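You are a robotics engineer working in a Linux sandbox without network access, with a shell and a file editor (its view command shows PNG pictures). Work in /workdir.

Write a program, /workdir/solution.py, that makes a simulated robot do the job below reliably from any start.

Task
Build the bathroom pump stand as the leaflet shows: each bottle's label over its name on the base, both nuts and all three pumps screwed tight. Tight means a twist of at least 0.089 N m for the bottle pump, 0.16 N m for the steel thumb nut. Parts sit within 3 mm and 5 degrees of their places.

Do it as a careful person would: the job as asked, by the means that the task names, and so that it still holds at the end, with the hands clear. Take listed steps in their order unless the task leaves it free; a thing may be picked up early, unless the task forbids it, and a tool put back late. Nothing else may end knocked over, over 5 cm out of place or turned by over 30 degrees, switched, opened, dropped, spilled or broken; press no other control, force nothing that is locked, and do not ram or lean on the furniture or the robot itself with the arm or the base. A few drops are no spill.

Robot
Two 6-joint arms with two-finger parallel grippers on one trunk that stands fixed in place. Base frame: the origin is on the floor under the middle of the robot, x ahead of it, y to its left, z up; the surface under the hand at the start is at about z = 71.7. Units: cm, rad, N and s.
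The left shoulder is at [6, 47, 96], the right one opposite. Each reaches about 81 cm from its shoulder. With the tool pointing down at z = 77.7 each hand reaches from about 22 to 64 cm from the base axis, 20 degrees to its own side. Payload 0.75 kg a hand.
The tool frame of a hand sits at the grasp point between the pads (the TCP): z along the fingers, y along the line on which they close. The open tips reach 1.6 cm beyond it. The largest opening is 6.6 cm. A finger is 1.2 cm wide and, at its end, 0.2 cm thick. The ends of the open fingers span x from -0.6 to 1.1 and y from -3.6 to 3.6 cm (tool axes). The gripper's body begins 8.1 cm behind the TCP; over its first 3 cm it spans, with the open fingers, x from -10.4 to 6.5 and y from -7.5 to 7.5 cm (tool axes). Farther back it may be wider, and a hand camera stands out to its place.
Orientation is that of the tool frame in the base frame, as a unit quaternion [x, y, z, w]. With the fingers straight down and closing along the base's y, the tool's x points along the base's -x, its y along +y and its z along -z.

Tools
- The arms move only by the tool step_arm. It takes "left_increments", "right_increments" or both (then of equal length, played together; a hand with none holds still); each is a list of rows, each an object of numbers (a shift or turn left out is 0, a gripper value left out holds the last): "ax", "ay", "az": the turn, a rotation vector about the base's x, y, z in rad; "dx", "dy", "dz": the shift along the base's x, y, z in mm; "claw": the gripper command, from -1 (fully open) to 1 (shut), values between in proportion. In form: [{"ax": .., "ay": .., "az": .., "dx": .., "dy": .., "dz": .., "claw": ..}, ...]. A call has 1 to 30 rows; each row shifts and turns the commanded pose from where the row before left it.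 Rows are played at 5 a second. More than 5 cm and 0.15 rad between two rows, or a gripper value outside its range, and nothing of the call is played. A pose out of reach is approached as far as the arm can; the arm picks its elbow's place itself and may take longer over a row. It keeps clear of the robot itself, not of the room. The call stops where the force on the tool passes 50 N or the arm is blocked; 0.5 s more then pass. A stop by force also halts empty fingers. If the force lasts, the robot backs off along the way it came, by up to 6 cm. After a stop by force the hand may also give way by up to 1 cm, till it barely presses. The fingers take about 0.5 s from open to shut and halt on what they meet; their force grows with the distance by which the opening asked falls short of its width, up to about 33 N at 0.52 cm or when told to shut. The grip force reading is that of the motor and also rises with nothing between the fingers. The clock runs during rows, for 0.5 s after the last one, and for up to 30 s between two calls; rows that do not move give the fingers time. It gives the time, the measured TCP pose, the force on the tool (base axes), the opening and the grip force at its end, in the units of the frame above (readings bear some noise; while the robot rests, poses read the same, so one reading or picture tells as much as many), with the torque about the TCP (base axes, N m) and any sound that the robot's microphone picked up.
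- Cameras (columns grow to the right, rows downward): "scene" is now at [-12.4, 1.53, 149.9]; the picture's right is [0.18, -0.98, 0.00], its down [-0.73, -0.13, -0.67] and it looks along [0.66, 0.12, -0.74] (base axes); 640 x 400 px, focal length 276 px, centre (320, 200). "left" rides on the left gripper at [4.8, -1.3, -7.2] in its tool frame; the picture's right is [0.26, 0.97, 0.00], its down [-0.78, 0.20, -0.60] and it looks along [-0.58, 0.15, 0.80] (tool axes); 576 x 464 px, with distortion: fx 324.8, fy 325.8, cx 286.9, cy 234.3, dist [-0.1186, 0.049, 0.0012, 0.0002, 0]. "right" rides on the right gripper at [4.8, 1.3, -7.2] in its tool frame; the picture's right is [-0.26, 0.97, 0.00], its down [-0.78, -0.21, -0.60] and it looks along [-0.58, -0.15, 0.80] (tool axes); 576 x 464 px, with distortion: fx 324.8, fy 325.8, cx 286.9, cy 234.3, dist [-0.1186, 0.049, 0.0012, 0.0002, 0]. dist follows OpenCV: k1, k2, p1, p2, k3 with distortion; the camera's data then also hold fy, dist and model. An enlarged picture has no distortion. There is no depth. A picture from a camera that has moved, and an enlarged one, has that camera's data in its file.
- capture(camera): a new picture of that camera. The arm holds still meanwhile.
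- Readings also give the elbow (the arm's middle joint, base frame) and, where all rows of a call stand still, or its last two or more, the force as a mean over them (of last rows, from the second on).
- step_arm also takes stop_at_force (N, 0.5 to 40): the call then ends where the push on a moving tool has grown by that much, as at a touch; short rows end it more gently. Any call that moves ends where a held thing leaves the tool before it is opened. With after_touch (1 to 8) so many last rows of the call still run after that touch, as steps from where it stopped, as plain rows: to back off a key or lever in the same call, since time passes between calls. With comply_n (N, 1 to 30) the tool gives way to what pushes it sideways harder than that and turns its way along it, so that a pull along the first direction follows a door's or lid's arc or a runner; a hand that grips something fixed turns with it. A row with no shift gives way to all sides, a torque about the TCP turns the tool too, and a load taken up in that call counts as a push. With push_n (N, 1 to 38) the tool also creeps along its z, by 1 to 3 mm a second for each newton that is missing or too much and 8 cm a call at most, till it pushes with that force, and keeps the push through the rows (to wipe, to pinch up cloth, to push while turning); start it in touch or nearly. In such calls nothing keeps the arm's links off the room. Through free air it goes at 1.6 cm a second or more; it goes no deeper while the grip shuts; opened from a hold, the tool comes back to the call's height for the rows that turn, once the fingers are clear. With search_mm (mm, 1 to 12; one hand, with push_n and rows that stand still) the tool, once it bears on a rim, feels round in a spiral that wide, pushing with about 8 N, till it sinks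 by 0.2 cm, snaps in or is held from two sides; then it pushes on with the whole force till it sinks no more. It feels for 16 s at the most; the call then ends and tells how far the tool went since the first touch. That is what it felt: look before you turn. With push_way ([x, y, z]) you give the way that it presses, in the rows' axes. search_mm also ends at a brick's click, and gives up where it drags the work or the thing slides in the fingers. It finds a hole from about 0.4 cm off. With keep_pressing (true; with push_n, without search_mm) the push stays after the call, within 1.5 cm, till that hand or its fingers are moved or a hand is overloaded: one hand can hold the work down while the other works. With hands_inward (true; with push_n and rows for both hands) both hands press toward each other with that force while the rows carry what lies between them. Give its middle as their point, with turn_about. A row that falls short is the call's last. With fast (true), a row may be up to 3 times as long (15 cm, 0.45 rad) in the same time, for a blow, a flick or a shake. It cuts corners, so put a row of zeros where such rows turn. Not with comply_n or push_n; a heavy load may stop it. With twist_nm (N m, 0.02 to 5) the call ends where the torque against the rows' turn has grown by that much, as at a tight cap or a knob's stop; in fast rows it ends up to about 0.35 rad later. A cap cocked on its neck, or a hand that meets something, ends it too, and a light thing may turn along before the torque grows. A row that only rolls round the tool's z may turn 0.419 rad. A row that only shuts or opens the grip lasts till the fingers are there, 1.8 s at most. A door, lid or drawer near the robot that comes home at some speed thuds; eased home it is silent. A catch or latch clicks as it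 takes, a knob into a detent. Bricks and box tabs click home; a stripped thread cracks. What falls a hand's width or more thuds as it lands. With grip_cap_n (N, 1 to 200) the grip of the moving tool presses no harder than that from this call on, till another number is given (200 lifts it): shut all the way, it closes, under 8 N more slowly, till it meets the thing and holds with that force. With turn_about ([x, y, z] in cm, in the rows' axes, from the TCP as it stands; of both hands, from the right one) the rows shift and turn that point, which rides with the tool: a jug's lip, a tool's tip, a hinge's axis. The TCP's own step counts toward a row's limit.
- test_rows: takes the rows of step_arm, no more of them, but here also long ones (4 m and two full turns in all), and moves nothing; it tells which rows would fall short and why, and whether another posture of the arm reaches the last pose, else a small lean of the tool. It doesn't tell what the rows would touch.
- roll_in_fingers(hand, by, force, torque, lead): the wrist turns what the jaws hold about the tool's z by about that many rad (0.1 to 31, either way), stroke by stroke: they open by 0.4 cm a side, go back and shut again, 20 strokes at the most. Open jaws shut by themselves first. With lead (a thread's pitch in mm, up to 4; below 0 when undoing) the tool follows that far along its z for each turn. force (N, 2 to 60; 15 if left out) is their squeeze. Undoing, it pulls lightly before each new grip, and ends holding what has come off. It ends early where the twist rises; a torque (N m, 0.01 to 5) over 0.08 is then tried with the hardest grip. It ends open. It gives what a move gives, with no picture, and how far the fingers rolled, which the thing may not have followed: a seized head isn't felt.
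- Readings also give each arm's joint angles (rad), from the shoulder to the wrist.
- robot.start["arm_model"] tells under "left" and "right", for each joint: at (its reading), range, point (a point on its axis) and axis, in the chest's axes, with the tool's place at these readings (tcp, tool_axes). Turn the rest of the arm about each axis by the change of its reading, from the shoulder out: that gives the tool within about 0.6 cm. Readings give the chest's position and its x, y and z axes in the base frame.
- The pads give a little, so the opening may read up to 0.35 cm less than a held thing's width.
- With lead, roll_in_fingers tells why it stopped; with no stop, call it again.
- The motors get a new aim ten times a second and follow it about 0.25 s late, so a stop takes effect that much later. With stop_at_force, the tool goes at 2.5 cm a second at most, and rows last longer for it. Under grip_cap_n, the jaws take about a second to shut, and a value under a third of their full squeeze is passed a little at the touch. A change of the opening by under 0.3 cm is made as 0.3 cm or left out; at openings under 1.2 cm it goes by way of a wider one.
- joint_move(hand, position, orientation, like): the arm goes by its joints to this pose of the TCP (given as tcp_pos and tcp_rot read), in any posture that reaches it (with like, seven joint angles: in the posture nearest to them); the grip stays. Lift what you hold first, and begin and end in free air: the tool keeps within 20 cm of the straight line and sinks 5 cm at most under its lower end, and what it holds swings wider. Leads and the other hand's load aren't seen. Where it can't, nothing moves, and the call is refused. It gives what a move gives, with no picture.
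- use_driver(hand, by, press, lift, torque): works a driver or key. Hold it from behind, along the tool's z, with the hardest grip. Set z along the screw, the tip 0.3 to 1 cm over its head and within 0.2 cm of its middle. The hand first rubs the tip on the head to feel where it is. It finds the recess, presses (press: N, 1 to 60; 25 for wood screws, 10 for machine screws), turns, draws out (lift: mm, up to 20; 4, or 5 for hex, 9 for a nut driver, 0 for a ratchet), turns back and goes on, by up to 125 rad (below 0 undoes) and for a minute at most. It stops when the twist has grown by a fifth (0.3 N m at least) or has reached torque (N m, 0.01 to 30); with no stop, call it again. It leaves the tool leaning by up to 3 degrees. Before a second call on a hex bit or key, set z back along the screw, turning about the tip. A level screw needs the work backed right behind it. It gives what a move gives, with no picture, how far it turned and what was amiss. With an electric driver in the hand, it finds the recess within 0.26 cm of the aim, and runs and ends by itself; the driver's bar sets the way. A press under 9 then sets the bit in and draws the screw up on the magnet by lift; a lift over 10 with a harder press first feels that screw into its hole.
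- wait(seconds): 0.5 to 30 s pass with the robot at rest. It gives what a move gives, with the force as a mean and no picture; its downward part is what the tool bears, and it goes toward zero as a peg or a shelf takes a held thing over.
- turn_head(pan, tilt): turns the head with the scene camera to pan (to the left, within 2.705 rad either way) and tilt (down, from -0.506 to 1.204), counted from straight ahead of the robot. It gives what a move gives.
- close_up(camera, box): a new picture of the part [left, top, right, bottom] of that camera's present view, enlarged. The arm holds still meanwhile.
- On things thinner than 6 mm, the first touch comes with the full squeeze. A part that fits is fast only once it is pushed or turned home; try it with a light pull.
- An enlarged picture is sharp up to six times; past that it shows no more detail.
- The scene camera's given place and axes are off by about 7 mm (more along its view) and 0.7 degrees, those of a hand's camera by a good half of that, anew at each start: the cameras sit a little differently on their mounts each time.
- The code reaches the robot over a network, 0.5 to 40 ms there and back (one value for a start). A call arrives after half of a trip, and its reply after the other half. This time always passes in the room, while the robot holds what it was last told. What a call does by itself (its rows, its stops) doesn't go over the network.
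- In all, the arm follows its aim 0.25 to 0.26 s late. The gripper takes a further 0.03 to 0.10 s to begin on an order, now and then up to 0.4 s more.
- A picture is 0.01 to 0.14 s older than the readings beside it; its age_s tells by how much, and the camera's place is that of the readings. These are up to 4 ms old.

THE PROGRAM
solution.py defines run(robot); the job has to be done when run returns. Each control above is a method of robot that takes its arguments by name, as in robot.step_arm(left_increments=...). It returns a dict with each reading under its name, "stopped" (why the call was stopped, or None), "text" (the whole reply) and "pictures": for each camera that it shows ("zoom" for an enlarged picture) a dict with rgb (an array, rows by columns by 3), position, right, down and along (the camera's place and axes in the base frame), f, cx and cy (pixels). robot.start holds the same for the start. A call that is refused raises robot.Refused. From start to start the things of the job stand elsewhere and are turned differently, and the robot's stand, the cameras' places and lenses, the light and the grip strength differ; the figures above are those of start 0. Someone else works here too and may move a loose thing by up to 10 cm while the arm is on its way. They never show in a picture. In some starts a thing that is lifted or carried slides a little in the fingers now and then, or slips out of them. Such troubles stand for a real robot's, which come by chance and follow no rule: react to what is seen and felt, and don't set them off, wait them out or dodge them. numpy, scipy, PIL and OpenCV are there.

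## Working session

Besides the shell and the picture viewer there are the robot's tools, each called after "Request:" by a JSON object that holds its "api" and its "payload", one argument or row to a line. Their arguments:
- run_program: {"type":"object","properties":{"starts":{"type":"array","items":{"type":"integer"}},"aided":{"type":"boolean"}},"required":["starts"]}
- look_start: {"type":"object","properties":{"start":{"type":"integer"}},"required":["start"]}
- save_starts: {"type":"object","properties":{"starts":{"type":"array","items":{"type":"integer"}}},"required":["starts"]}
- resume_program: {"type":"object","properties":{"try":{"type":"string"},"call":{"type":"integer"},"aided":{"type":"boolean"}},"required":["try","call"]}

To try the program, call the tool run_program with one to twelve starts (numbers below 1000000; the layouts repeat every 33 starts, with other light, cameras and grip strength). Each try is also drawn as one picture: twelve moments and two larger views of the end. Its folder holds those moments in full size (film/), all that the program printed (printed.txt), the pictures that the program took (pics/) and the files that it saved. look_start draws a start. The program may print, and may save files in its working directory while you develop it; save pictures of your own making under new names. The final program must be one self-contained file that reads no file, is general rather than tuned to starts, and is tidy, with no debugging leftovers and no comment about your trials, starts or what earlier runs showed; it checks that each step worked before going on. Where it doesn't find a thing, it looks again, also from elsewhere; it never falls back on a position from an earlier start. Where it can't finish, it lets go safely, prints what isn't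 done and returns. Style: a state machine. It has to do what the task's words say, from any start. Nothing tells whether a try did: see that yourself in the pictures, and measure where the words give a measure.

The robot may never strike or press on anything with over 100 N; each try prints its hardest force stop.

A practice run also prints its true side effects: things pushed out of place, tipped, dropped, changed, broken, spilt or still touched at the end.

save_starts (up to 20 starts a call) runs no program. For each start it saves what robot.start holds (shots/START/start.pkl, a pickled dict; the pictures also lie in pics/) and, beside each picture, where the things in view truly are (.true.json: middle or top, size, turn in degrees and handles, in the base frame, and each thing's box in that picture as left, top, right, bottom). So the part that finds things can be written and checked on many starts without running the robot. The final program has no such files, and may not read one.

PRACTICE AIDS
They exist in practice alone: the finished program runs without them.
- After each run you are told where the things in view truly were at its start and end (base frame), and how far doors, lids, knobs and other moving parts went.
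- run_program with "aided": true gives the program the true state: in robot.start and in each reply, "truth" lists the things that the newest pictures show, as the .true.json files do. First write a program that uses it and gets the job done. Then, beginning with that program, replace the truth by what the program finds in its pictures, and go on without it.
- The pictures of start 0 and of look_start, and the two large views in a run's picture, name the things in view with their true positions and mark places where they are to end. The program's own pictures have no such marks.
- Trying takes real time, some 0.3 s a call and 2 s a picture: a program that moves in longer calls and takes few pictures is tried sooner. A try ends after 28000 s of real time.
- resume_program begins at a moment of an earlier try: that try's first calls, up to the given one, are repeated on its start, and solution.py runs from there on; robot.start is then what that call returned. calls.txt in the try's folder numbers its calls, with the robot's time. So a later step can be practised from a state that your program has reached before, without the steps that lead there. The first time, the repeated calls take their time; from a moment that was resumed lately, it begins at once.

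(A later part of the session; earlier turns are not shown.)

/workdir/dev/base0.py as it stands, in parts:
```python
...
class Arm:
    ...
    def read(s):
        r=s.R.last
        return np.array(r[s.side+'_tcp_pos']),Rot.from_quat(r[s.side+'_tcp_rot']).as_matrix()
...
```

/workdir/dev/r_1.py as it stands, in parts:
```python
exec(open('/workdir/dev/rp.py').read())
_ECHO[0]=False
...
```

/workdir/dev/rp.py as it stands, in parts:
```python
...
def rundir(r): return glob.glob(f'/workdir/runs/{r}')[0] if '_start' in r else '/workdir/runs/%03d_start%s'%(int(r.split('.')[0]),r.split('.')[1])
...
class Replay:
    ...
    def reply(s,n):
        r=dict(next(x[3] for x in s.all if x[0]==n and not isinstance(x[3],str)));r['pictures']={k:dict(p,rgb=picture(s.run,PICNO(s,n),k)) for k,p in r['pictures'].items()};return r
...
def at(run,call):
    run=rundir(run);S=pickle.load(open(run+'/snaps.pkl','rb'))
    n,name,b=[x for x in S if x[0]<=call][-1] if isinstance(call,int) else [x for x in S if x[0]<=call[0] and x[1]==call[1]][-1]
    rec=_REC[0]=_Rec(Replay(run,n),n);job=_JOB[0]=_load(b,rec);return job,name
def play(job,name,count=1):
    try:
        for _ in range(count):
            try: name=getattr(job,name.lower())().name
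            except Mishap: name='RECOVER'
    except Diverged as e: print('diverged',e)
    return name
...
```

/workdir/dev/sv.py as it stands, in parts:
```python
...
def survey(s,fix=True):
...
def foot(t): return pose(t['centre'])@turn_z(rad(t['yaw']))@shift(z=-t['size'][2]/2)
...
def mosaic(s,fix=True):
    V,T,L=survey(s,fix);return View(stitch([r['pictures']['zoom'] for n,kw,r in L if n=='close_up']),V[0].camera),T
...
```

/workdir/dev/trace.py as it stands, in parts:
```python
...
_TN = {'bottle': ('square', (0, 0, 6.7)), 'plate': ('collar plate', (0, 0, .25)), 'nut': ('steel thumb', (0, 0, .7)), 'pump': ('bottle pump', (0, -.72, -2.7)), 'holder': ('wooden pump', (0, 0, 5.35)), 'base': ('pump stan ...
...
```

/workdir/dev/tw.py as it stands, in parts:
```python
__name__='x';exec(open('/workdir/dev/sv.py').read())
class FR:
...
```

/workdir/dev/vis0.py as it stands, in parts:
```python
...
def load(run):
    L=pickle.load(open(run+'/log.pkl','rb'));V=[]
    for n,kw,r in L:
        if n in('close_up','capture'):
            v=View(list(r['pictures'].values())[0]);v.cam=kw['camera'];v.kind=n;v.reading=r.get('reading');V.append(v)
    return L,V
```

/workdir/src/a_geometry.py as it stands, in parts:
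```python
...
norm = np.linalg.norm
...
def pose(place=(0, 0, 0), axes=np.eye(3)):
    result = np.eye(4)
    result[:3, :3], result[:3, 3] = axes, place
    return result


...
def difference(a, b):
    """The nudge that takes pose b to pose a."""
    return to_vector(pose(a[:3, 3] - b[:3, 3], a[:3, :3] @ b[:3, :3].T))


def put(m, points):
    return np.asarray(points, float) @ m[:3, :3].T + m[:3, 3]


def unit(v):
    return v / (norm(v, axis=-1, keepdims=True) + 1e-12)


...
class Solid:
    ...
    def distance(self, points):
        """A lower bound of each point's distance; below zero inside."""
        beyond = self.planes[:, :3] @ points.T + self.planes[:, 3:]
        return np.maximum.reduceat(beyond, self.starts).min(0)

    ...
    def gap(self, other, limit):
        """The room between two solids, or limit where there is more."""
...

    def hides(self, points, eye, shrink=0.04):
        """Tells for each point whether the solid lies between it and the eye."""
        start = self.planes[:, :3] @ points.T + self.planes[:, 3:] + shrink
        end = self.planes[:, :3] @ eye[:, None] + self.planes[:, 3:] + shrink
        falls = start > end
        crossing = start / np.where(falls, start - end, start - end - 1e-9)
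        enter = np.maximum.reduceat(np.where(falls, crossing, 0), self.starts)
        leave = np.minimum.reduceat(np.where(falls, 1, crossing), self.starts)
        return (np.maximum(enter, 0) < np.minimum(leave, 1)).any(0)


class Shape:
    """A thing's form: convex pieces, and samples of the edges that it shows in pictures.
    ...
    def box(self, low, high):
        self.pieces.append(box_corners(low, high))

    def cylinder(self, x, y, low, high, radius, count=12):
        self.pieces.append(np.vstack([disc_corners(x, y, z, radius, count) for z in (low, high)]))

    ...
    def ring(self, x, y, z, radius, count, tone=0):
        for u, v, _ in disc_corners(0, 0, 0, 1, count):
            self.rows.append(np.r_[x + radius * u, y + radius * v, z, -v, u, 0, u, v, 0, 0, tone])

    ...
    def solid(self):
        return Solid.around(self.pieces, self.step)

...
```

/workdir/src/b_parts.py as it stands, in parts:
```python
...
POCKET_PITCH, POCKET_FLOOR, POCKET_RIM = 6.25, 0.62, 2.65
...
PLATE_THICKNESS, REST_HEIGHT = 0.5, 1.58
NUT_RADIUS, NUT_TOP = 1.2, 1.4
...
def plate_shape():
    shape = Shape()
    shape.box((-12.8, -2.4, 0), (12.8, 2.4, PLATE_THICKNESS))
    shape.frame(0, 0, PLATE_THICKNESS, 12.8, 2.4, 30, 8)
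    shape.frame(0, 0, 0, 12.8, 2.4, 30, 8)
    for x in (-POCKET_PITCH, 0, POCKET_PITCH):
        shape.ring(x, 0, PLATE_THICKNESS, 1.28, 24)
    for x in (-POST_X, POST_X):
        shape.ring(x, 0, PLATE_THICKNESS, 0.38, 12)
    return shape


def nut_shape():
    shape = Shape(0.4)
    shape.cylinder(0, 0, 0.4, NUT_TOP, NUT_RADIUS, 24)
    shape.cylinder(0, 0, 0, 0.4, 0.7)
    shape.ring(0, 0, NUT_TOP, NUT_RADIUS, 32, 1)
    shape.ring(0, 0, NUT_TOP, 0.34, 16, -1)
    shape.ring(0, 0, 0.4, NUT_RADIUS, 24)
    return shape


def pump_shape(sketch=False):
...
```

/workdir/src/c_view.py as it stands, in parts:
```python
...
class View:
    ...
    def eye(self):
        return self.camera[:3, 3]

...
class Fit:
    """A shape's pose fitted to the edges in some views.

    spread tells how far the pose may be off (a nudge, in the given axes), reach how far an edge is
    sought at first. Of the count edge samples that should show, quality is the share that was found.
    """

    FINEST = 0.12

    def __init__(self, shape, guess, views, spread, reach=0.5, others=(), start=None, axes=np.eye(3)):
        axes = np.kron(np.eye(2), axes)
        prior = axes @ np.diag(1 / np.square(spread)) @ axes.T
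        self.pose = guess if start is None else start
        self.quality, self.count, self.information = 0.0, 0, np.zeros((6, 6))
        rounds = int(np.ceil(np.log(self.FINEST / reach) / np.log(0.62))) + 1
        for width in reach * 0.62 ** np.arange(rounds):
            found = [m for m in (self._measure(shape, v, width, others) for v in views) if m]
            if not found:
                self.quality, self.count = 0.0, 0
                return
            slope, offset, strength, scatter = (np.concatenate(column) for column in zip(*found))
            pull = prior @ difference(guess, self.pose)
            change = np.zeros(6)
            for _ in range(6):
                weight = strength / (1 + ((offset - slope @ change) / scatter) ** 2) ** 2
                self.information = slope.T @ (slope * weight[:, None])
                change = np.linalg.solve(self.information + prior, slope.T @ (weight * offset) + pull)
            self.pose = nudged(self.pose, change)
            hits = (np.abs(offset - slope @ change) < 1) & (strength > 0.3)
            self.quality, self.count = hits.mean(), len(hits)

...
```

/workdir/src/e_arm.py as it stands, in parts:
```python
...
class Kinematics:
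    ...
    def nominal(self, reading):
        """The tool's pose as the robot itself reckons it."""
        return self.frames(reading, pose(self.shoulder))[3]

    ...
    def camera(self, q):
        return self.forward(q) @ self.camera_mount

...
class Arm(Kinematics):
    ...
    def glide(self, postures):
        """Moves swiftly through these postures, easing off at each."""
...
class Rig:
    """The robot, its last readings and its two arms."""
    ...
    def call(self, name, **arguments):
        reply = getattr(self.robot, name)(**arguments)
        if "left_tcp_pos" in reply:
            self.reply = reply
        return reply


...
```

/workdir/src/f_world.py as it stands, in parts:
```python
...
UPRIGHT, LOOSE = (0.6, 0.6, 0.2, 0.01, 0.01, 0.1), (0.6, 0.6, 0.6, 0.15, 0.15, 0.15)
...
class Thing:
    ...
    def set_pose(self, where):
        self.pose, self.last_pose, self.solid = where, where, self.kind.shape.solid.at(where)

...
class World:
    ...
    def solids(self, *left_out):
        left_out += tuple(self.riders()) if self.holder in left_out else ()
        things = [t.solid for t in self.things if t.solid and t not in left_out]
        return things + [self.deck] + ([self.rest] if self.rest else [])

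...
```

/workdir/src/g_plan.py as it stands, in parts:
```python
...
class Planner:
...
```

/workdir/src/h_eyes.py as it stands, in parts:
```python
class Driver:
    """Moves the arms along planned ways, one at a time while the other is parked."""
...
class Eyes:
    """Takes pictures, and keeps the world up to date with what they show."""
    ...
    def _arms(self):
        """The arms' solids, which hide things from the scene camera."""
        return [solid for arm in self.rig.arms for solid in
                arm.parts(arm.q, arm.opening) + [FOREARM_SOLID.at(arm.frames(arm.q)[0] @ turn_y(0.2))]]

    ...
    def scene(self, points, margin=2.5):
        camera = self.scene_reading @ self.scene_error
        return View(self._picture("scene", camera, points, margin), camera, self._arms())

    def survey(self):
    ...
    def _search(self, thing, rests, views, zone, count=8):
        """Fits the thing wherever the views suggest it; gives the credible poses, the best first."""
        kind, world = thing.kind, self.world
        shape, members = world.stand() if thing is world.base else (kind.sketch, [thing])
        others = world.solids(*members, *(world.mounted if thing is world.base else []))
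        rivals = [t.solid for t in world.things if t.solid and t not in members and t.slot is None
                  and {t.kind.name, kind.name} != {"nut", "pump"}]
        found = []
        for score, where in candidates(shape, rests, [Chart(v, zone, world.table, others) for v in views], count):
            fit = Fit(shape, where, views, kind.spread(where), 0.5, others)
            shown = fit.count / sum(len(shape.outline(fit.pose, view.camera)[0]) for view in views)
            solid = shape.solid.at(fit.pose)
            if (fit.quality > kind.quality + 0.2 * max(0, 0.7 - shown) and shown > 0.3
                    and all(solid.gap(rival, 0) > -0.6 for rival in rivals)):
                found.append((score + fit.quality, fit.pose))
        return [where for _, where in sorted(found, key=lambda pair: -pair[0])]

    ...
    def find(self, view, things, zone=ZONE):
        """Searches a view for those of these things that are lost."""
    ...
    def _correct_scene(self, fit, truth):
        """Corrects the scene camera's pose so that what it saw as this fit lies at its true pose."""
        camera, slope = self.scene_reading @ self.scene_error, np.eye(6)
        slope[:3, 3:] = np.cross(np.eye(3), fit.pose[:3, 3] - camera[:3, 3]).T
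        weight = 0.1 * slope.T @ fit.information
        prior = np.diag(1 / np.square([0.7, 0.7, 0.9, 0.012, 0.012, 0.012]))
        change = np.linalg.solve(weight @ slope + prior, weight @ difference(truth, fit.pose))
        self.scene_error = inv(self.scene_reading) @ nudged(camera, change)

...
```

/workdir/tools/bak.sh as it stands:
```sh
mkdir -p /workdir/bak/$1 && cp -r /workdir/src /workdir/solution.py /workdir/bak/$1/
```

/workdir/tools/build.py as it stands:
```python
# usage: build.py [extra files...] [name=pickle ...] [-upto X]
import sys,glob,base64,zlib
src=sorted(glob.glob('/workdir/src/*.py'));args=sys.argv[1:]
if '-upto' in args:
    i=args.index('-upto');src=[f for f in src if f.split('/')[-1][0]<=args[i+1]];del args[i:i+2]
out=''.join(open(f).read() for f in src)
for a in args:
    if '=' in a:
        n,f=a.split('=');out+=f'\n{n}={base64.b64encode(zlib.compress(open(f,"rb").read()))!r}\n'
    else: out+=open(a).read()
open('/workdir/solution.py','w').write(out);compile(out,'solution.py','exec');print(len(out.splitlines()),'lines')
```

View /workdir/v/a.png

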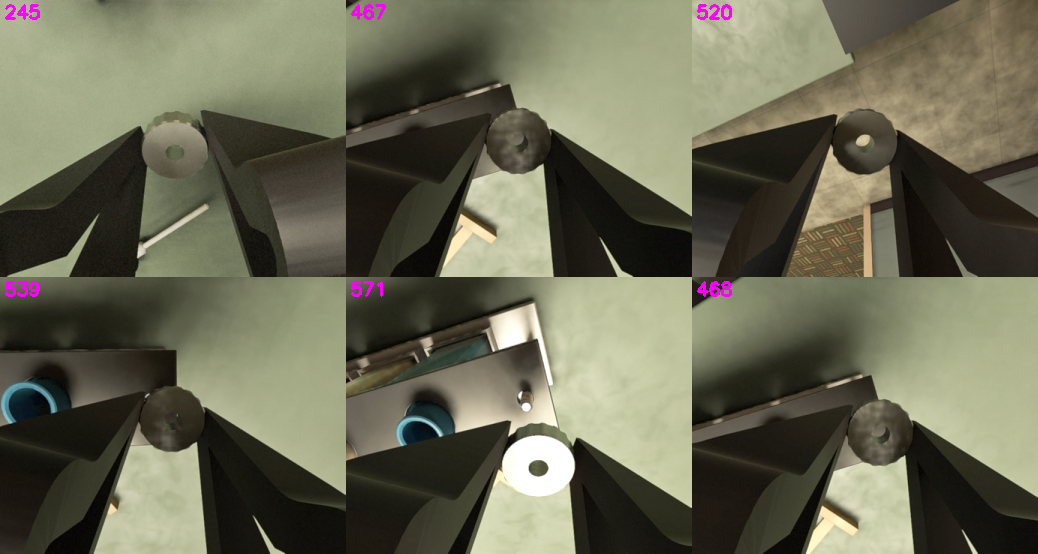

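```bash
cd /workdir && cat > dev/y1.py <<'EOF'

import pickle
def run(robot):
    rig=Rig(robot);A=rig.arms[0];L=[];rng=np.random.default_rng(0)
    q0=np.array([.8,.0,1.6,0,1.5,1.0]);A.glide([A.q,q0])
    def go(tag,aims,rest=1):
        rows=[]
        for a in aims:
            n=difference(A.nominal(a),A.nominal(A.aim))*(10,10,10,1,1,1);A.aim=a;rows.append(dict(zip(("dx","dy","dz","ax","ay","az"),n.tolist())))
        A.play(rows+[{'dx':0.}]*rest);L.append((tag,A.aim.copy(),A.reading,rig.reply['left_wrist_torque']))
    b=A.aim.copy()
    for k in range(36): go('A',[b+.0015*(k+1)])
    for k in range(5): go('F',[])
    for tag,offs in(('B',(-25,-25,-12,0)),('C',(-25,-25,-18,-12,-6,0)),('D',(-25,-25,0)),('E',(25,-20,15,-11,8,-5,3,0)),('G',(-40,-40,-26,-13,0)),('H',(25,25,12,0))):
        for k in range(14):
            t=b+rng.uniform(-.008,.008,6);go(tag,[t+o*.001 for o in offs])
    pickle.dump(L,open('y.pkl','wb'))
EOF
python3 tools/build.py dev/y1.py -upto e
```

```text
1017 lines
```

Request:
{"api": "run_program", "payload": {
  "starts": [3,10],
  "aided": true
}}

```text
start 3: the program crashed; ended at 38 s after 43 calls; force stops 0; side effects: none; picture: runs/029_start3/film.png
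truly, at the start (base frame, cm): pump stand base middle [33.9, 17.0, 79.4], turned -70.0 degrees; square shampoo bottle middle [71.8, 28.0, 79.1], turned 80.0 degrees; square conditioner bottle middle [55.9, 22.3, 79.1], turned -113.0 degrees; square body wash bottle middle [46.0, 43.7, 79.1], turned 170.0 degrees; collar plate middle [52.1, 3.9, 74.3], turned -97.0 degrees; bottle pump middle [42.0, -13.3, 73.7], turned 136.0 degrees; bottle pump middle [34.6, -27.0, 73.7], turned 83.0 degrees; bottle pump middle [35.1, -17.2, 73.7], turned 143.0 degrees; steel thumb nut middle [33.1, -18.0, 73.1], turned 45.0 degrees; steel thumb nut middle [38.7, -43.3, 73.1], turned 39.0 degrees; wooden pump holder middle [48.0, -27.8, 77.8], turned -97.0 degrees; wooden plate rest middle [52.1, 3.9, 73.2], turned -97.0 degrees; pump stand leaflet middle [70.0, -5.3, 85.7], turned -88.0 degrees
truly, at the end (base frame, cm): pump stand base middle [33.9, 17.0, 79.4], turned -70.0 degrees; square shampoo bottle middle [71.8, 28.0, 79.1], turned 80.0 degrees; square conditioner bottle middle [55.9, 22.3, 79.1], turned -113.0 degrees; square body wash bottle middle [46.0, 43.7, 79.1], turned 170.0 degrees; collar plate middle [52.1, 3.9, 74.3], turned -97.0 degrees; bottle pump middle [42.0, -13.3, 73.7], turned 136.0 degrees; bottle pump middle [34.6, -27.0, 73.7], turned 83.0 degrees; bottle pump middle [35.1, -17.2, 73.7], turned 143.0 degrees; steel thumb nut middle [33.1, -18.0, 73.1], turned 45.0 degrees; steel thumb nut middle [38.7, -43.3, 73.1], turned 39.0 degrees; wooden pump holder middle [48.0, -27.8, 77.8], turned -97.0 degrees; wooden plate rest middle [52.1, 3.9, 73.2], turned -97.0 degrees; pump stand leaflet middle [70.0, -5.3, 85.7], turned -88.0 degrees
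Traceback (most recent call last):
  File "solution.py", line 1016, in run
    t=b+rng.uniform(-.008,.008,6);go(tag,[t+o*.001 for o in offs])
                                  ~~^^^^^^^^^^^^^^^^^^^^^^^^^^^^^^
  File "solution.py", line 1010, in go
    A.play(rows+[{'dx':0.}]*rest);L.append((tag,A.aim.copy(),A.reading,rig.reply['left_wrist_torque']))
    ~~~~~~^^^^^^^^^^^^^^^^^^^^^^^
  File "solution.py", line 857, in play
    reply = self.rig.call("step_arm", **{self.side + "_increments": rows[first:first + 30]}, **options)
  File "solution.py", line 961, in call
    reply = getattr(self.robot, name)(**arguments)
Refused: row 1 steps farther than a row can; nothing moved

start 10: the program crashed; ended at 38 s after 43 calls; force stops 0; side effects: none; picture: runs/029_start10/film.png
truly, at the start (base frame, cm): pump stand base middle [31.8, 14.9, 78.1], turned 77.0 degrees; square shampoo bottle middle [59.9, 5.6, 77.8], turned 73.0 degrees; square conditioner bottle middle [52.2, 43.9, 77.8], turned 12.0 degrees; square body wash bottle middle [56.9, 31.7, 77.8], turned 20.0 degrees; collar plate middle [46.8, 8.0, 73.0], turned -68.0 degrees; bottle pump middle [34.2, -11.9, 72.6], turned -166.0 degrees; bottle pump middle [31.8, -37.1, 72.6], turned 56.0 degrees; steel thumb nut middle [44.3, -20.9, 71.8], turned 4.0 degrees; steel thumb nut middle [36.9, -23.8, 71.8], turned 34.0 degrees; wooden plate rest middle [46.8, 8.0, 71.9], turned -68.0 degrees; wooden pump holder middle [54.2, -30.8, 76.5], turned -95.0 degrees
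truly, at the end (base frame, cm): pump stand base middle [31.8, 14.9, 78.1], turned 77.0 degrees; square shampoo bottle middle [59.9, 5.6, 77.8], turned 73.0 degrees; square conditioner bottle middle [52.2, 43.9, 77.8], turned 12.0 degrees; square body wash bottle middle [56.9, 31.7, 77.8], turned 20.0 degrees; collar plate middle [46.8, 8.0, 73.0], turned -68.0 degrees; bottle pump middle [34.2, -11.9, 72.6], turned -166.0 degrees; bottle pump middle [31.8, -37.1, 72.6], turned 56.0 degrees; steel thumb nut middle [44.3, -20.9, 71.8], turned 4.0 degrees; steel thumb nut middle [36.9, -23.8, 71.8], turned 34.0 degrees; wooden plate rest middle [46.8, 8.0, 71.9], turned -68.0 degrees; wooden pump holder middle [54.2, -30.8, 76.5], turned -95.0 degrees
Traceback (most recent call last):
  File "solution.py", line 1016, in run
    t=b+rng.uniform(-.008,.008,6);go(tag,[t+o*.001 for o in offs])
                                  ~~^^^^^^^^^^^^^^^^^^^^^^^^^^^^^^
  File "solution.py", line 1010, in go
    A.play(rows+[{'dx':0.}]*rest);L.append((tag,A.aim.copy(),A.reading,rig.reply['left_wrist_torque']))
    ~~~~~~^^^^^^^^^^^^^^^^^^^^^^^
  File "solution.py", line 857, in play
    reply = self.rig.call("step_arm", **{self.side + "_increments": rows[first:first + 30]}, **options)
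  File "solution.py", line 961, in call
    reply = getattr(self.robot, name)(**arguments)
Refused: row 1 steps farther than a row can; nothing moved
```

```bash
cd /workdir && cat > dev/y1a.py <<'EOF'
import pickle,numpy as np,glob
np.set_printoptions(precision=1,suppress=True,linewidth=200)
for f in sorted(glob.glob('runs/029_*/y.pkl')):
    L=pickle.load(open(f,'rb'));print(f)
    R=np.array([x[2] for x in L if x[0] in'AF'])
    for j in range(6): print(j,' '.join(f'{x:.0f}' for x in 1000*np.diff(R[:,j])).replace('-0','0'))
    for t in 'BCDEGH':
        E=1000*np.array([x[1]-x[2] for x in L if x[0]==t]);print(t,E.mean(0),E.std(0))
EOF
python3 dev/y1a.py
```

```text
(no output)
```

```bash
cd /workdir && sed -i "s/    for tag,offs in((/    go('X',[b+.03,b])\n    for tag,offs in((/; s/A.play(rows+\[{'dx':0.}\]\*rest);/A.play(rows+[{'dx':0.}]*rest,**({'fast':True} if tag in 'EG' else {}));/" dev/y1.py && sed -i 's/029_/030_/' dev/y1a.py && python3 tools/build.py dev/y1.py -upto e
```

```text
1018 lines
```

Request:
{"api": "run_program", "payload": {
  "starts": [3,10],
  "aided": true
}}

```text
start 3: the program ran to its end; ended at 183 s after 127 calls; force stops 0; side effects: none; picture: runs/030_start3/film.png
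truly, at the start (base frame, cm): pump stand base middle [33.9, 17.0, 79.4], turned -70.0 degrees; square shampoo bottle middle [71.8, 28.0, 79.1], turned 80.0 degrees; square conditioner bottle middle [55.9, 22.3, 79.1], turned -113.0 degrees; square body wash bottle middle [46.0, 43.7, 79.1], turned 170.0 degrees; collar plate middle [52.1, 3.9, 74.3], turned -97.0 degrees; bottle pump middle [42.0, -13.3, 73.7], turned 136.0 degrees; bottle pump middle [34.6, -27.0, 73.7], turned 83.0 degrees; bottle pump middle [35.1, -17.2, 73.7], turned 143.0 degrees; steel thumb nut middle [33.1, -18.0, 73.1], turned 45.0 degrees; steel thumb nut middle [38.7, -43.3, 73.1], turned 39.0 degrees; wooden pump holder middle [48.0, -27.8, 77.8], turned -97.0 degrees; wooden plate rest middle [52.1, 3.9, 73.2], turned -97.0 degrees; pump stand leaflet middle [70.0, -5.3, 85.7], turned -88.0 degrees
truly, at the end (base frame, cm): pump stand base middle [33.9, 17.0, 79.4], turned -70.0 degrees; square shampoo bottle middle [71.8, 28.0, 79.1], turned 80.0 degrees; square conditioner bottle middle [55.9, 22.3, 79.1], turned -113.0 degrees; square body wash bottle middle [46.0, 43.7, 79.1], turned 170.0 degrees; collar plate middle [52.1, 3.9, 74.3], turned -97.0 degrees; bottle pump middle [42.0, -13.3, 73.7], turned 136.0 degrees; bottle pump middle [34.6, -27.0, 73.7], turned 83.0 degrees; bottle pump middle [35.1, -17.2, 73.7], turned 143.0 degrees; steel thumb nut middle [33.1, -18.0, 73.1], turned 45.0 degrees; steel thumb nut middle [38.7, -43.3, 73.1], turned 39.0 degrees; wooden pump holder middle [48.0, -27.8, 77.8], turned -97.0 degrees; wooden plate rest middle [52.1, 3.9, 73.2], turned -97.0 degrees; pump stand leaflet middle [70.0, -5.3, 85.7], turned -88.0 degrees

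start 10: the program ran to its end; ended at 183 s after 127 calls; force stops 0; side effects: none; picture: runs/030_start10/film.png
truly, at the start (base frame, cm): pump stand base middle [31.8, 14.9, 78.1], turned 77.0 degrees; square shampoo bottle middle [59.9, 5.6, 77.8], turned 73.0 degrees; square conditioner bottle middle [52.2, 43.9, 77.8], turned 12.0 degrees; square body wash bottle middle [56.9, 31.7, 77.8], turned 20.0 degrees; collar plate middle [46.8, 8.0, 73.0], turned -68.0 degrees; bottle pump middle [34.2, -11.9, 72.6], turned -166.0 degrees; bottle pump middle [31.8, -37.1, 72.6], turned 56.0 degrees; steel thumb nut middle [44.3, -20.9, 71.8], turned 4.0 degrees; steel thumb nut middle [36.9, -23.8, 71.8], turned 34.0 degrees; wooden plate rest middle [46.8, 8.0, 71.9], turned -68.0 degrees; wooden pump holder middle [54.2, -30.8, 76.5], turned -95.0 degrees
truly, at the end (base frame, cm): pump stand base middle [31.8, 14.9, 78.1], turned 77.0 degrees; square shampoo bottle middle [59.9, 5.6, 77.8], turned 73.0 degrees; square conditioner bottle middle [52.2, 43.9, 77.8], turned 12.0 degrees; square body wash bottle middle [56.9, 31.7, 77.8], turned 20.0 degrees; collar plate middle [46.8, 8.0, 73.0], turned -68.0 degrees; bottle pump middle [34.2, -11.9, 72.6], turned -166.0 degrees; bottle pump middle [31.8, -37.1, 72.6], turned 56.0 degrees; steel thumb nut middle [44.3, -20.9, 71.8], turned 4.0 degrees; steel thumb nut middle [36.9, -23.8, 71.8], turned 34.0 degrees; wooden plate rest middle [46.8, 8.0, 71.9], turned -68.0 degrees; wooden pump holder middle [54.2, -30.8, 76.5], turned -95.0 degrees
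```

```bash
cd /workdir && python3 dev/y1a.py
```

```text
runs/030_start10/y.pkl
0 3 5 0 2 0 3 2 1 1 0 -1 2 0 2 2 2 3 0 2 0 6 2 0 1 0 3 2 1 1 4 0 1 4 0 2 0 0 0 0 0
1 0 0 0 0 0 0 0 0 0 0 3 1 0 5 0 5 1 0 0 0 5 0 2 -1 0 6 0 1 0 3 1 0 3 2 6 0 0 0 0 0
2 -1 0 0 0 1 -1 1 0 0 4 1 4 1 -1 0 3 0 2 6 -1 1 0 0 4 5 0 1 0 4 2 0 0 2 1 1 0 0 0 0 0
3 4 0 0 0 4 0 0 6 -1 4 0 0 5 0 0 -1 1 4 -1 3 1 0 4 0 5 0 0 4 0 0 5 0 0 3 0 0 0 0 0 0
4 0 3 0 -1 0 7 1 3 -1 0 8 -4 0 5 0 4 -1 0 0 4 7 0 2 -4 0 8 -1 1 -1 4 0 0 0 0 6 0 0 0 0 0
5 2 5 0 4 0 3 4 1 2 0 1 2 0 3 1 3 3 0 2 0 5 2 0 0 0 2 3 1 2 5 0 0 6 0 0 0 0 0 0 0
B [ 4.  -3.6 -5.6  1.7  0.6  2.8] [2.5 3.7 5.1 2.6 2.3 3.1]
C [ 4.8 -2.3 -7.9  0.6  3.3  3.2] [2.4 2.6 4.5 1.4 2.8 2.1]
D [ 4.3 -5.8 -3.5  1.7  1.3  4.5] [2.5 4.6 5.5 2.1 3.8 2.6]
E [ -2.8 -14.8 -16.7   0.6   0.1  -2.6] [2.6 3.1 3.7 1.1 2.9 2.8]
G [  3.1  -0.9 -11.5   2.5   3.1   5. ] [1.8 2.8 4.3 2.1 3.  3.8]
H [ -7.1 -20.5 -23.6  -1.6  -2.2  -6. ] [1.6 3.1 2.8 1.9 2.9 1.8]
runs/030_start3/y.pkl
0 0 0 -1 0 1 0 2 0 1 3 0 1 2 3 0 1 4 0 3 2 0 1 4 3 0 2 2 2 0 0 2 1 4 3 2 0 0 0 0 0
1 0 0 0 0 0 0 0 0 0 0 0 0 0 4 0 0 4 0 0 0 2 0 3 0 3 0 5 0 0 2 0 0 2 0 4 0 0 0 0 0
2 0 0 5 5 0 1 2 0 0 1 4 1 4 0 0 3 0 0 3 6 2 1 0 3 0 0 0 7 4 0 0 3 0 0 0 0 0 0 0 0
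3 3 0 3 2 0 0 1 3 0 4 0 3 3 0 1 3 0 4 0 0 3 0 3 0 3 0 0 4 2 0 0 3 0 -1 2 1 0 0 0 0
4 5 -2 -3 -2 7 -2 0 7 0 3 -1 1 0 9 -3 -2 5 0 1 -1 4 1 4 -2 5 0 1 -1 0 7 0 0 4 0 2 0 0 0 0 0
5 2 2 3 4 0 2 1 0 0 4 1 0 3 2 0 2 3 0 2 3 0 0 4 3 0 2 2 1 0 0 1 0 6 2 3 0 0 0 0 0
B [ 5.7 -4.1 -5.5  1.4  1.   5.4] [2.3 3.3 4.2 1.7 3.6 3.5]
C [ 5.5 -2.2 -7.6  0.4  1.1  4.6] [1.4 1.6 2.3 1.1 2.7 1.4]
D [ 1.8 -4.8 -1.7  2.1 -1.2  2. ] [3.9 3.5 4.5 1.9 3.8 4.3]
E [ -0.3 -15.  -12.3  -1.2  -4.6   0. ] [3.1 2.3 3.7 0.9 3.4 2.5]
G [ 2.9 -2.1 -3.5  0.8 -2.6  3.3] [2.7 3.4 5.2 2.3 4.  4.3]
H [ -5.2 -20.3 -21.9  -3.9  -3.5  -2.7] [2.6 2.2 3.8 1.6 2.7 3.6]
```

```bash
cd /workdir && cat > dev/r_2.py <<'EOF'
exec(open('/workdir/dev/rp.py').read())
_ECHO[0]=False
for run in('28.3','28.10'):
    S=pickle.load(open(rundir(run)+'/snaps.pkl','rb'));print(run)
    for n,name,b in S:
        if name in('EXAMINE','GRASP') and n<460:
            job,_=at(run,(n,name));t=job.thing;V=[];old=job.eyes.hand
            def hand(arm,*a,**k): v=old(arm,*a,**k);V.append((v,arm.side));return v
            job.eyes.hand=hand;p0=t.pose;O=job.world.solids(t);play(job,name);p=t.pose if name=='EXAMINE' else p0
            for v,side in V:
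                f=Fit(t.kind.shape,p,[v],(2,2,2,.05,.05,.1),.4,O);t.set_pose(f.pose);key,c=_TN[t.kind.name];c=put(f.pose,c)
                x=min([x for x in _REC[0].truth if x['name'].startswith(key)],key=lambda x:norm(c-x['centre']));e=c-x['centre'];d=unit(c-v.eye)
                print(n,side[0],t.kind.name,f'q{f.quality:.2f} dist {norm(c-v.eye):.0f} dir',d.round(1),'err',e,f'tilt {np.degrees(np.arccos(min(1,f.pose[2,2]))):.1f}')
EOF
OMP_NUM_THREADS=1 python3 dev/r_2.py
```

```text
28.3
53 l bottle q0.77 dist 28 dir [ 0.7  0.1 -0.7] err [-0.35  0.03 -0.05] tilt 0.7
53 l bottle q0.73 dist 27 dir [ 0.1 -0.7 -0.7] err [-0.36 -0.15 -0.09] tilt 0.6
57 l bottle q0.81 dist 28 dir [ 0.4 -0.6 -0.7] err [-0.41  0.03  0.08] tilt 0.3
57 l bottle q0.81 dist 28 dir [ 0.6  0.4 -0.7] err [-0.33  0.03  0.07] tilt 0.2
61 l bottle q0.76 dist 28 dir [ 0.6  0.4 -0.7] err [-0.35  0.07 -0.07] tilt 0.8
61 l bottle q0.75 dist 27 dir [ 0.4 -0.6 -0.7] err [-0.4  -0.02 -0.11] tilt 0.6
65 l bottle q0.83 dist 17 dir [ 0.3 -0.  -1. ] err [-0.52 -0.05  0.04] tilt 0.7
101 l bottle q0.84 dist 17 dir [ 0.3  0.  -1. ] err [-0.5  -0.11  0.09] tilt 0.7
137 l bottle q0.78 dist 18 dir [ 0.6 -0.1 -0.8] err [-0.52  0.18 -0.08] tilt 1.1
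177 l plate q0.92 dist 34 dir [ 0.  -0.5 -0.9] err [-0.26  0.13  0.14] tilt 0.8
177 l plate q0.85 dist 34 dir [ 0.5  0.  -0.9] err [-0.23  0.06  0.11] tilt 0.8
181 r pump q0.76 dist 27 dir [ 0.4  0.2 -0.9] err [-0.31  0.12 -0.06] tilt 89.8
181 r pump q0.81 dist 28 dir [-0.3  0.4 -0.9] err [-0.3   0.07  0.13] tilt 90.4
186 l plate q0.88 dist 13 dir [-0.1 -0.1 -1. ] err [-0.29 -0.02  0.19] tilt 0.3
202 l plate q0.91 dist 34 dir [ 0.4 -0.2 -0.9] err [-0.37  0.06 -0.02] tilt 0.5
202 l plate q0.86 dist 34 dir [-0.2 -0.4 -0.9] err [-0.37  0.04 -0.02] tilt 1.3
206 r pump q0.82 dist 26 dir [ 0.4  0.2 -0.9] err [-0.33  0.03  0.06] tilt 89.4
206 r pump q0.79 dist 27 dir [ 0.2 -0.5 -0.9] err [-0.3   0.12  0.09] tilt 89.1
211 l plate q0.90 dist 13 dir [-0.  -0.1 -1. ] err [-0.28 -0.03  0.13] tilt 0.5
28.10
51 l bottle q0.85 dist 27 dir [ 0.7 -0.3 -0.7] err [ 0.11  0.08 -0.11] tilt 0.3
51 l bottle q0.83 dist 27 dir [ 0.3  0.7 -0.7] err [0.06 0.07 0.04] tilt 0.2
55 l bottle q0.84 dist 28 dir [ 0.3  0.7 -0.7] err [ 0.16  0.25 -0.2 ] tilt 0.4
55 l bottle q0.78 dist 28 dir [-0.3 -0.7 -0.7] err [ 0.13  0.01 -0.19] tilt 0.9
59 l bottle q0.79 dist 29 dir [ 0.6  0.5 -0.7] err [ 0.27  0.24 -0.23] tilt 0.5
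59 l bottle q0.73 dist 28 dir [ 0.5 -0.6 -0.6] err [ 0.18  0.18 -0.17] tilt 1.5
63 l bottle q0.77 dist 16 dir [ 0.8 -0.2 -0.6] err [ 0.04  0.16 -0.06] tilt 1.6
113 l bottle q0.84 dist 16 dir [ 0.2 -0.2 -1. ] err [-0.    0.15 -0.04] tilt 1.2
147 l bottle q0.82 dist 16 dir [ 0.2  0.1 -1. ] err [-0.    0.07  0.06] tilt 0.3
185 l plate q0.91 dist 34 dir [ 0.5  0.  -0.9] err [ 0.16  0.15 -0.05] tilt 0.4
185 l plate q0.90 dist 34 dir [-0.  -0.5 -0.9] err [0.18 0.21 0.05] tilt 1.2
189 l plate q0.93 dist 13 dir [ 0.3 -0.5 -0.8] err [0.18 0.13 0.09] tilt 0.0
230 r nut q0.98 dist 21 dir [ 0.4  0.3 -0.9] err [0.17 0.17 0.13] tilt 0.5
230 r nut q0.98 dist 21 dir [ 0.3 -0.4 -0.9] err [0.22 0.26 0.09] tilt 0.5
235 r nut q0.97 dist 16 dir [-0.2  0.2 -1. ] err [0.34 0.18 0.19] tilt 0.4
427 r nut q0.93 dist 21 dir [-0.4 -0.2 -0.9] err [0.3  0.2  0.04] tilt 0.3
427 r nut q0.98 dist 22 dir [ 0.3 -0.4 -0.9] err [0.19 0.24 0.11] tilt 0.3
431 r nut q0.97 dist 14 dir [ 0.3  0.2 -0.9] err [0.18 0.16 0.25] tilt 0.2
448 r nut q0.98 dist 21 dir [ 0.2  0.1 -1. ] err [0.09 0.15 0.22] tilt 0.3
448 r nut q0.85 dist 22 dir [-0.4  0.2 -0.9] err [0.24 0.14 0.03] tilt 0.4
452 l nut q1.00 dist 13 dir [-0.1 -0.  -1. ] err [0.19 0.1  0.19] tilt 0.0
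```

```bash
cd /workdir && sh tools/bak.sh b && cat > tools/ed.py <<'EOF'
import re
def sub(f,old,new,count=1):
    import glob
    p=glob.glob(f'/workdir/src/{f}_*.py')[0] if len(f)==1 else '/workdir/'+f;s=open(p).read()
    assert s.count(old)>=1,('missing',f,old[:80]); assert count==0 or s.count(old)==count,('ambiguous',f,old[:80],s.count(old))
    open(p,'w').write(s.replace(old,new))
def setdef(f,name,new):
    """replaces def/class `name` (any indentation) up to the next thing of the same or lower indentation"""
    import glob
    p=glob.glob(f'/workdir/src/{f}_*.py')[0];L=open(p).read().split('\n')
    hits=[i for i,l in enumerate(L) if re.match(r'\s*(def|class) '+name+r'\b',l)];assert len(hits)==1,(name,hits);i=hits[0];ind=len(L[i])-len(L[i].lstrip())
    j=i+1
    while j<len(L) and (not L[j].strip() or len(L[j])-len(L[j].lstrip())>ind): j+=1
    while not L[j-1].strip(): j-=1
    new=new.strip('\n').split('\n') if new.strip() else []
    if not new: j+=1+(ind==0)
    open(p,'w').write('\n'.join(L[:i]+new+L[j:]))
EOF
python3 - <<'EOF'
exec(open('/workdir/tools/ed.py').read())
sub('a','''def put(m, points):''','''def lever(m, pivot):
    """The matrix that tells a nudge of pose m as a nudge of the pivot, in the pivot's own axes."""
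    result = np.eye(6)
    result[:3, 3:] = np.cross(np.eye(3), pivot[:3, 3] - m[:3, 3]).T
    return np.kron(np.eye(2), pivot[:3, :3].T) @ result


def put(m, points):''')
sub('a','''    def hides(self, points, eye, shrink=0.04):''','''    def clashes(self, other):
        """Tells whether two solids lie deeper in each other than errors of sight can explain."""
        cores = [a.distance(put(b.where, [piece.mean(0) for piece in b.pieces])).min()
                 for a, b in ((self, other), (other, self))]
        return min(cores) < -0.35 or self.gap(other, 0) < -0.7

    def hides(self, points, eye, shrink=0.04):''')
sub('b','''    shape.box((-12.8, -2.4, 0), (12.8, 2.4, PLATE_THICKNESS))
''','''    webs = (-14.1, -POCKET_PITCH, 0, POCKET_PITCH, 14.1)
    for s in (-1, 1):
        shape.box((-12.8, s * 1.2, 0), (12.8, s * 2.4, PLATE_THICKNESS))
        for a, b in zip(webs, webs[1:]):
            section = ((a + 1.35, -0.1), (b - 1.35, -0.1), (max(a + 0.6, -12.8), 1.3), (min(b - 0.6, 12.8), 1.3))
            shape.pieces.append(np.array([(x, s * y, z) for x, y in section for z in (0, PLATE_THICKNESS)]))
''')
setdef('b','nut_shape','''
def nut_shape():
    shape = Shape(0.4)
    shape.cylinder(0, 0, 0.4, NUT_TOP, NUT_RADIUS, 24)
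    shape.cylinder(0, 0, 0, 0.4, 0.7)
    shape.ring(0, 0, NUT_TOP, NUT_RADIUS, 32)
    shape.ring(0, 0, NUT_TOP, 0.34, 16)
    shape.ring(0, 0, 0.4, NUT_RADIUS, 24)
    return shape
''')
sub('c','''    spread tells how far the pose may be off (a nudge, in the given axes), reach how far an edge is
    sought at first. Of the count edge samples that should show, quality is the share that was found.
''','''    spread tells how far the pose, or else the pivot, may be off (a nudge); reach how far an edge is
    sought at first. Of the count edge samples that should show, quality is the share that was found.
''')
sub('c','''start=None, axes=np.eye(3)):
        axes = np.kron(np.eye(2), axes)
        prior = axes @ np.diag(1 / np.square(spread)) @ axes.T
        self.pose = guess if start is None else start
        self.quality, self.count, self.information = 0.0, 0, np.zeros((6, 6))
''','''pivot=None):
        root = (np.eye(6) if pivot is None else lever(guess, pivot)) / np.c_[list(spread)]
        prior, self.pose = root.T @ root, guess
        self.quality, self.count, self.information = 0.0, 0, np.zeros((6, 6))
''')
sub('h',"and all(solid.gap(rival, 0) > -0.6 for rival in rivals)):","and not any(solid.clashes(rival) for rival in rivals)):")
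sub('h','''        camera, slope = self.scene_reading @ self.scene_error, np.eye(6)
        slope[:3, 3:] = np.cross(np.eye(3), fit.pose[:3, 3] - camera[:3, 3]).T
''','''        camera = self.scene_reading @ self.scene_error
        slope = lever(camera, pose(fit.pose[:3, 3]))
''')
EOF
cat > dev/f_1.py <<'EOF'
__name__='x';exec(open('/workdir/dev/sv.py').read())
class FR:
    def __init__(s,st): s.start=st
for s in map(int,sys.argv[1:]):
    V,T,L=survey(s);rig=Rig(FR(L[0][2]));rig.reply=[r for n,kw,r in L if 'left_tcp_pos' in r][-1];W=World(rig.arms[0].shoulder[2]);W.table=foot(T['base'][0])[2,3]
    P=Planner(rig.arms,W);E=Eyes(rig,W,Driver(rig,P));v=mosaic(s)[0];v.screens=E._arms();t0=time.time();E.find(v,W.things);out=[]
    for group,keys,c in((W.nuts,['nut'],(0,0,.7)),(W.pumps,['pu'],(0,-.72,-2.7)),(W.bottles,['sh','co','bw'],(0,0,6.7)),([W.plate],['pl'],(0,0,.25)),([W.holder],['hold'],(0,0,5.35)),([W.base],['base'],(0,0,6.9)),([W.leaflet],['leaf'],(0,0,13.3))):
        C=[t['centre'] for k in keys for t in T.get(k,[])];F=[put(t.pose,c) for t in group if t.solid]
        for t in group:
            if t.solid:
                f=Fit(t.kind.sketch,t.pose,[v],UPRIGHT,.2,W.solids(t));p=put(t.pose,c)
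                if min([9]+[norm(p-x) for x in C])>1.3: out.append(f'EXTRA {t.kind.name} {p.round()} q{f.quality:.2f} n{f.count}')
                elif group is W.nuts: out.append(f'{f.quality:.2f}')
        out+=[f'MISS {keys[0]} {x}' for x in C if min([9]+[norm(p-x) for p in F])>1.3]
    print(s,f'{time.time()-t0:.0f}s',sum(t.pose is None for t in W.things),'lost','; '.join(out))
EOF
(OMP_NUM_THREADS=1 python3 dev/f_1.py 0 1 2 3 4 5 6 7 8 9 > /tmp/a.txt 2>&1 &  OMP_NUM_THREADS=1 python3 dev/f_1.py 10 11 12 13 14 15 16 17 18 19 > /tmp/b.txt 2>&1; wait; cat /tmp/a.txt /tmp/b.txt)
```

```text
0 5s 2 lost 0.97; 0.97; MISS pu [57.9, -25.5, 74.0]; MISS pu [56.2, -11.7, 73.1]
1 5s 0 lost 0.85; 0.92; MISS nut [29.6, -20.6, 71.7]
2 6s 0 lost 0.90; 0.85; EXTRA pump [ 38. -17.  74.] q0.67 n87; MISS pu [49.1, -52.3, 73.2]
3 5s 0 lost 0.95; 0.92
4 5s 0 lost 0.94; 0.91; EXTRA leaflet [76. 11. 85.] q1.00 n60
5 5s 0 lost 0.92; EXTRA nut [53.  3. 74.] q0.75 n48; MISS nut [55.5, -47.1, 73.3]
6 5s 0 lost 0.92; 0.90
7 5s 0 lost 0.77; 0.87; EXTRA holder [ 63. -22.  77.] q0.96 n208
8 5s 0 lost 0.89; 0.72; MISS pu [52.0, -49.7, 74.1]
9 6s 1 lost 0.76; 0.74; EXTRA pump [ 41. -19.  75.] q0.71 n94; MISS pu [58.2, -32.1, 72.8]
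10 5s 0 lost 0.94; 0.92; EXTRA pump [ 31. -36.  73.] q0.98 n85; EXTRA pump [ 30. -36.  73.] q0.66 n86; MISS pu [31.8, -37.1, 72.6]; MISS pu [62.9, -34.6, 72.6]; EXTRA leaflet [75.  0. 85.] q1.00 n55
11 7s 1 lost 0.95; 0.95; EXTRA pump [ 48. -13.  75.] q0.95 n73; MISS pu [70.1, -34.0, 74.2]; MISS sh [24.8, 19.2, 79.7]
12 6s 0 lost 0.81; EXTRA nut [47. -5. 72.] q0.86 n21; MISS nut [45.5, -28.5, 72.4]; EXTRA pump [ 32. -18.  74.] q0.71 n98; MISS pu [32.6, -57.6, 73.2]
13 6s 1 lost 0.81; 0.75; MISS nut [22.6, 1.4, 73.1]; MISS pu [50.2, -17.5, 74.7]
14 6s 1 lost 0.90; 0.82; MISS pu [42.0, -18.0, 75.0]
15 7s 0 lost 0.94; 0.90; EXTRA pump [ 45. -63.  75.] q0.61 n99; MISS pu [55.3, -24.9, 72.6]
16 6s 1 lost 0.89; MISS nut [61.2, -21.8, 73.0]; EXTRA pump [ 34. -12.  75.] q0.57 n99; MISS pu [60.1, -14.2, 73.8]
17 6s 1 lost 0.94; 0.87; EXTRA pump [48.  6. 73.] q0.57 n102; MISS pu [58.4, -26.3, 73.5]; MISS pu [47.8, 3.7, 72.7]
18 5s 1 lost 0.89; EXTRA pump [58. 12. 73.] q0.58 n100; MISS pu [69.3, -20.9, 72.5]
19 4s 0 lost 0.97; 0.89; EXTRA pump [ 58. -25.  74.] q0.97 n94; MISS pu [27.4, -2.1, 73.3]
```

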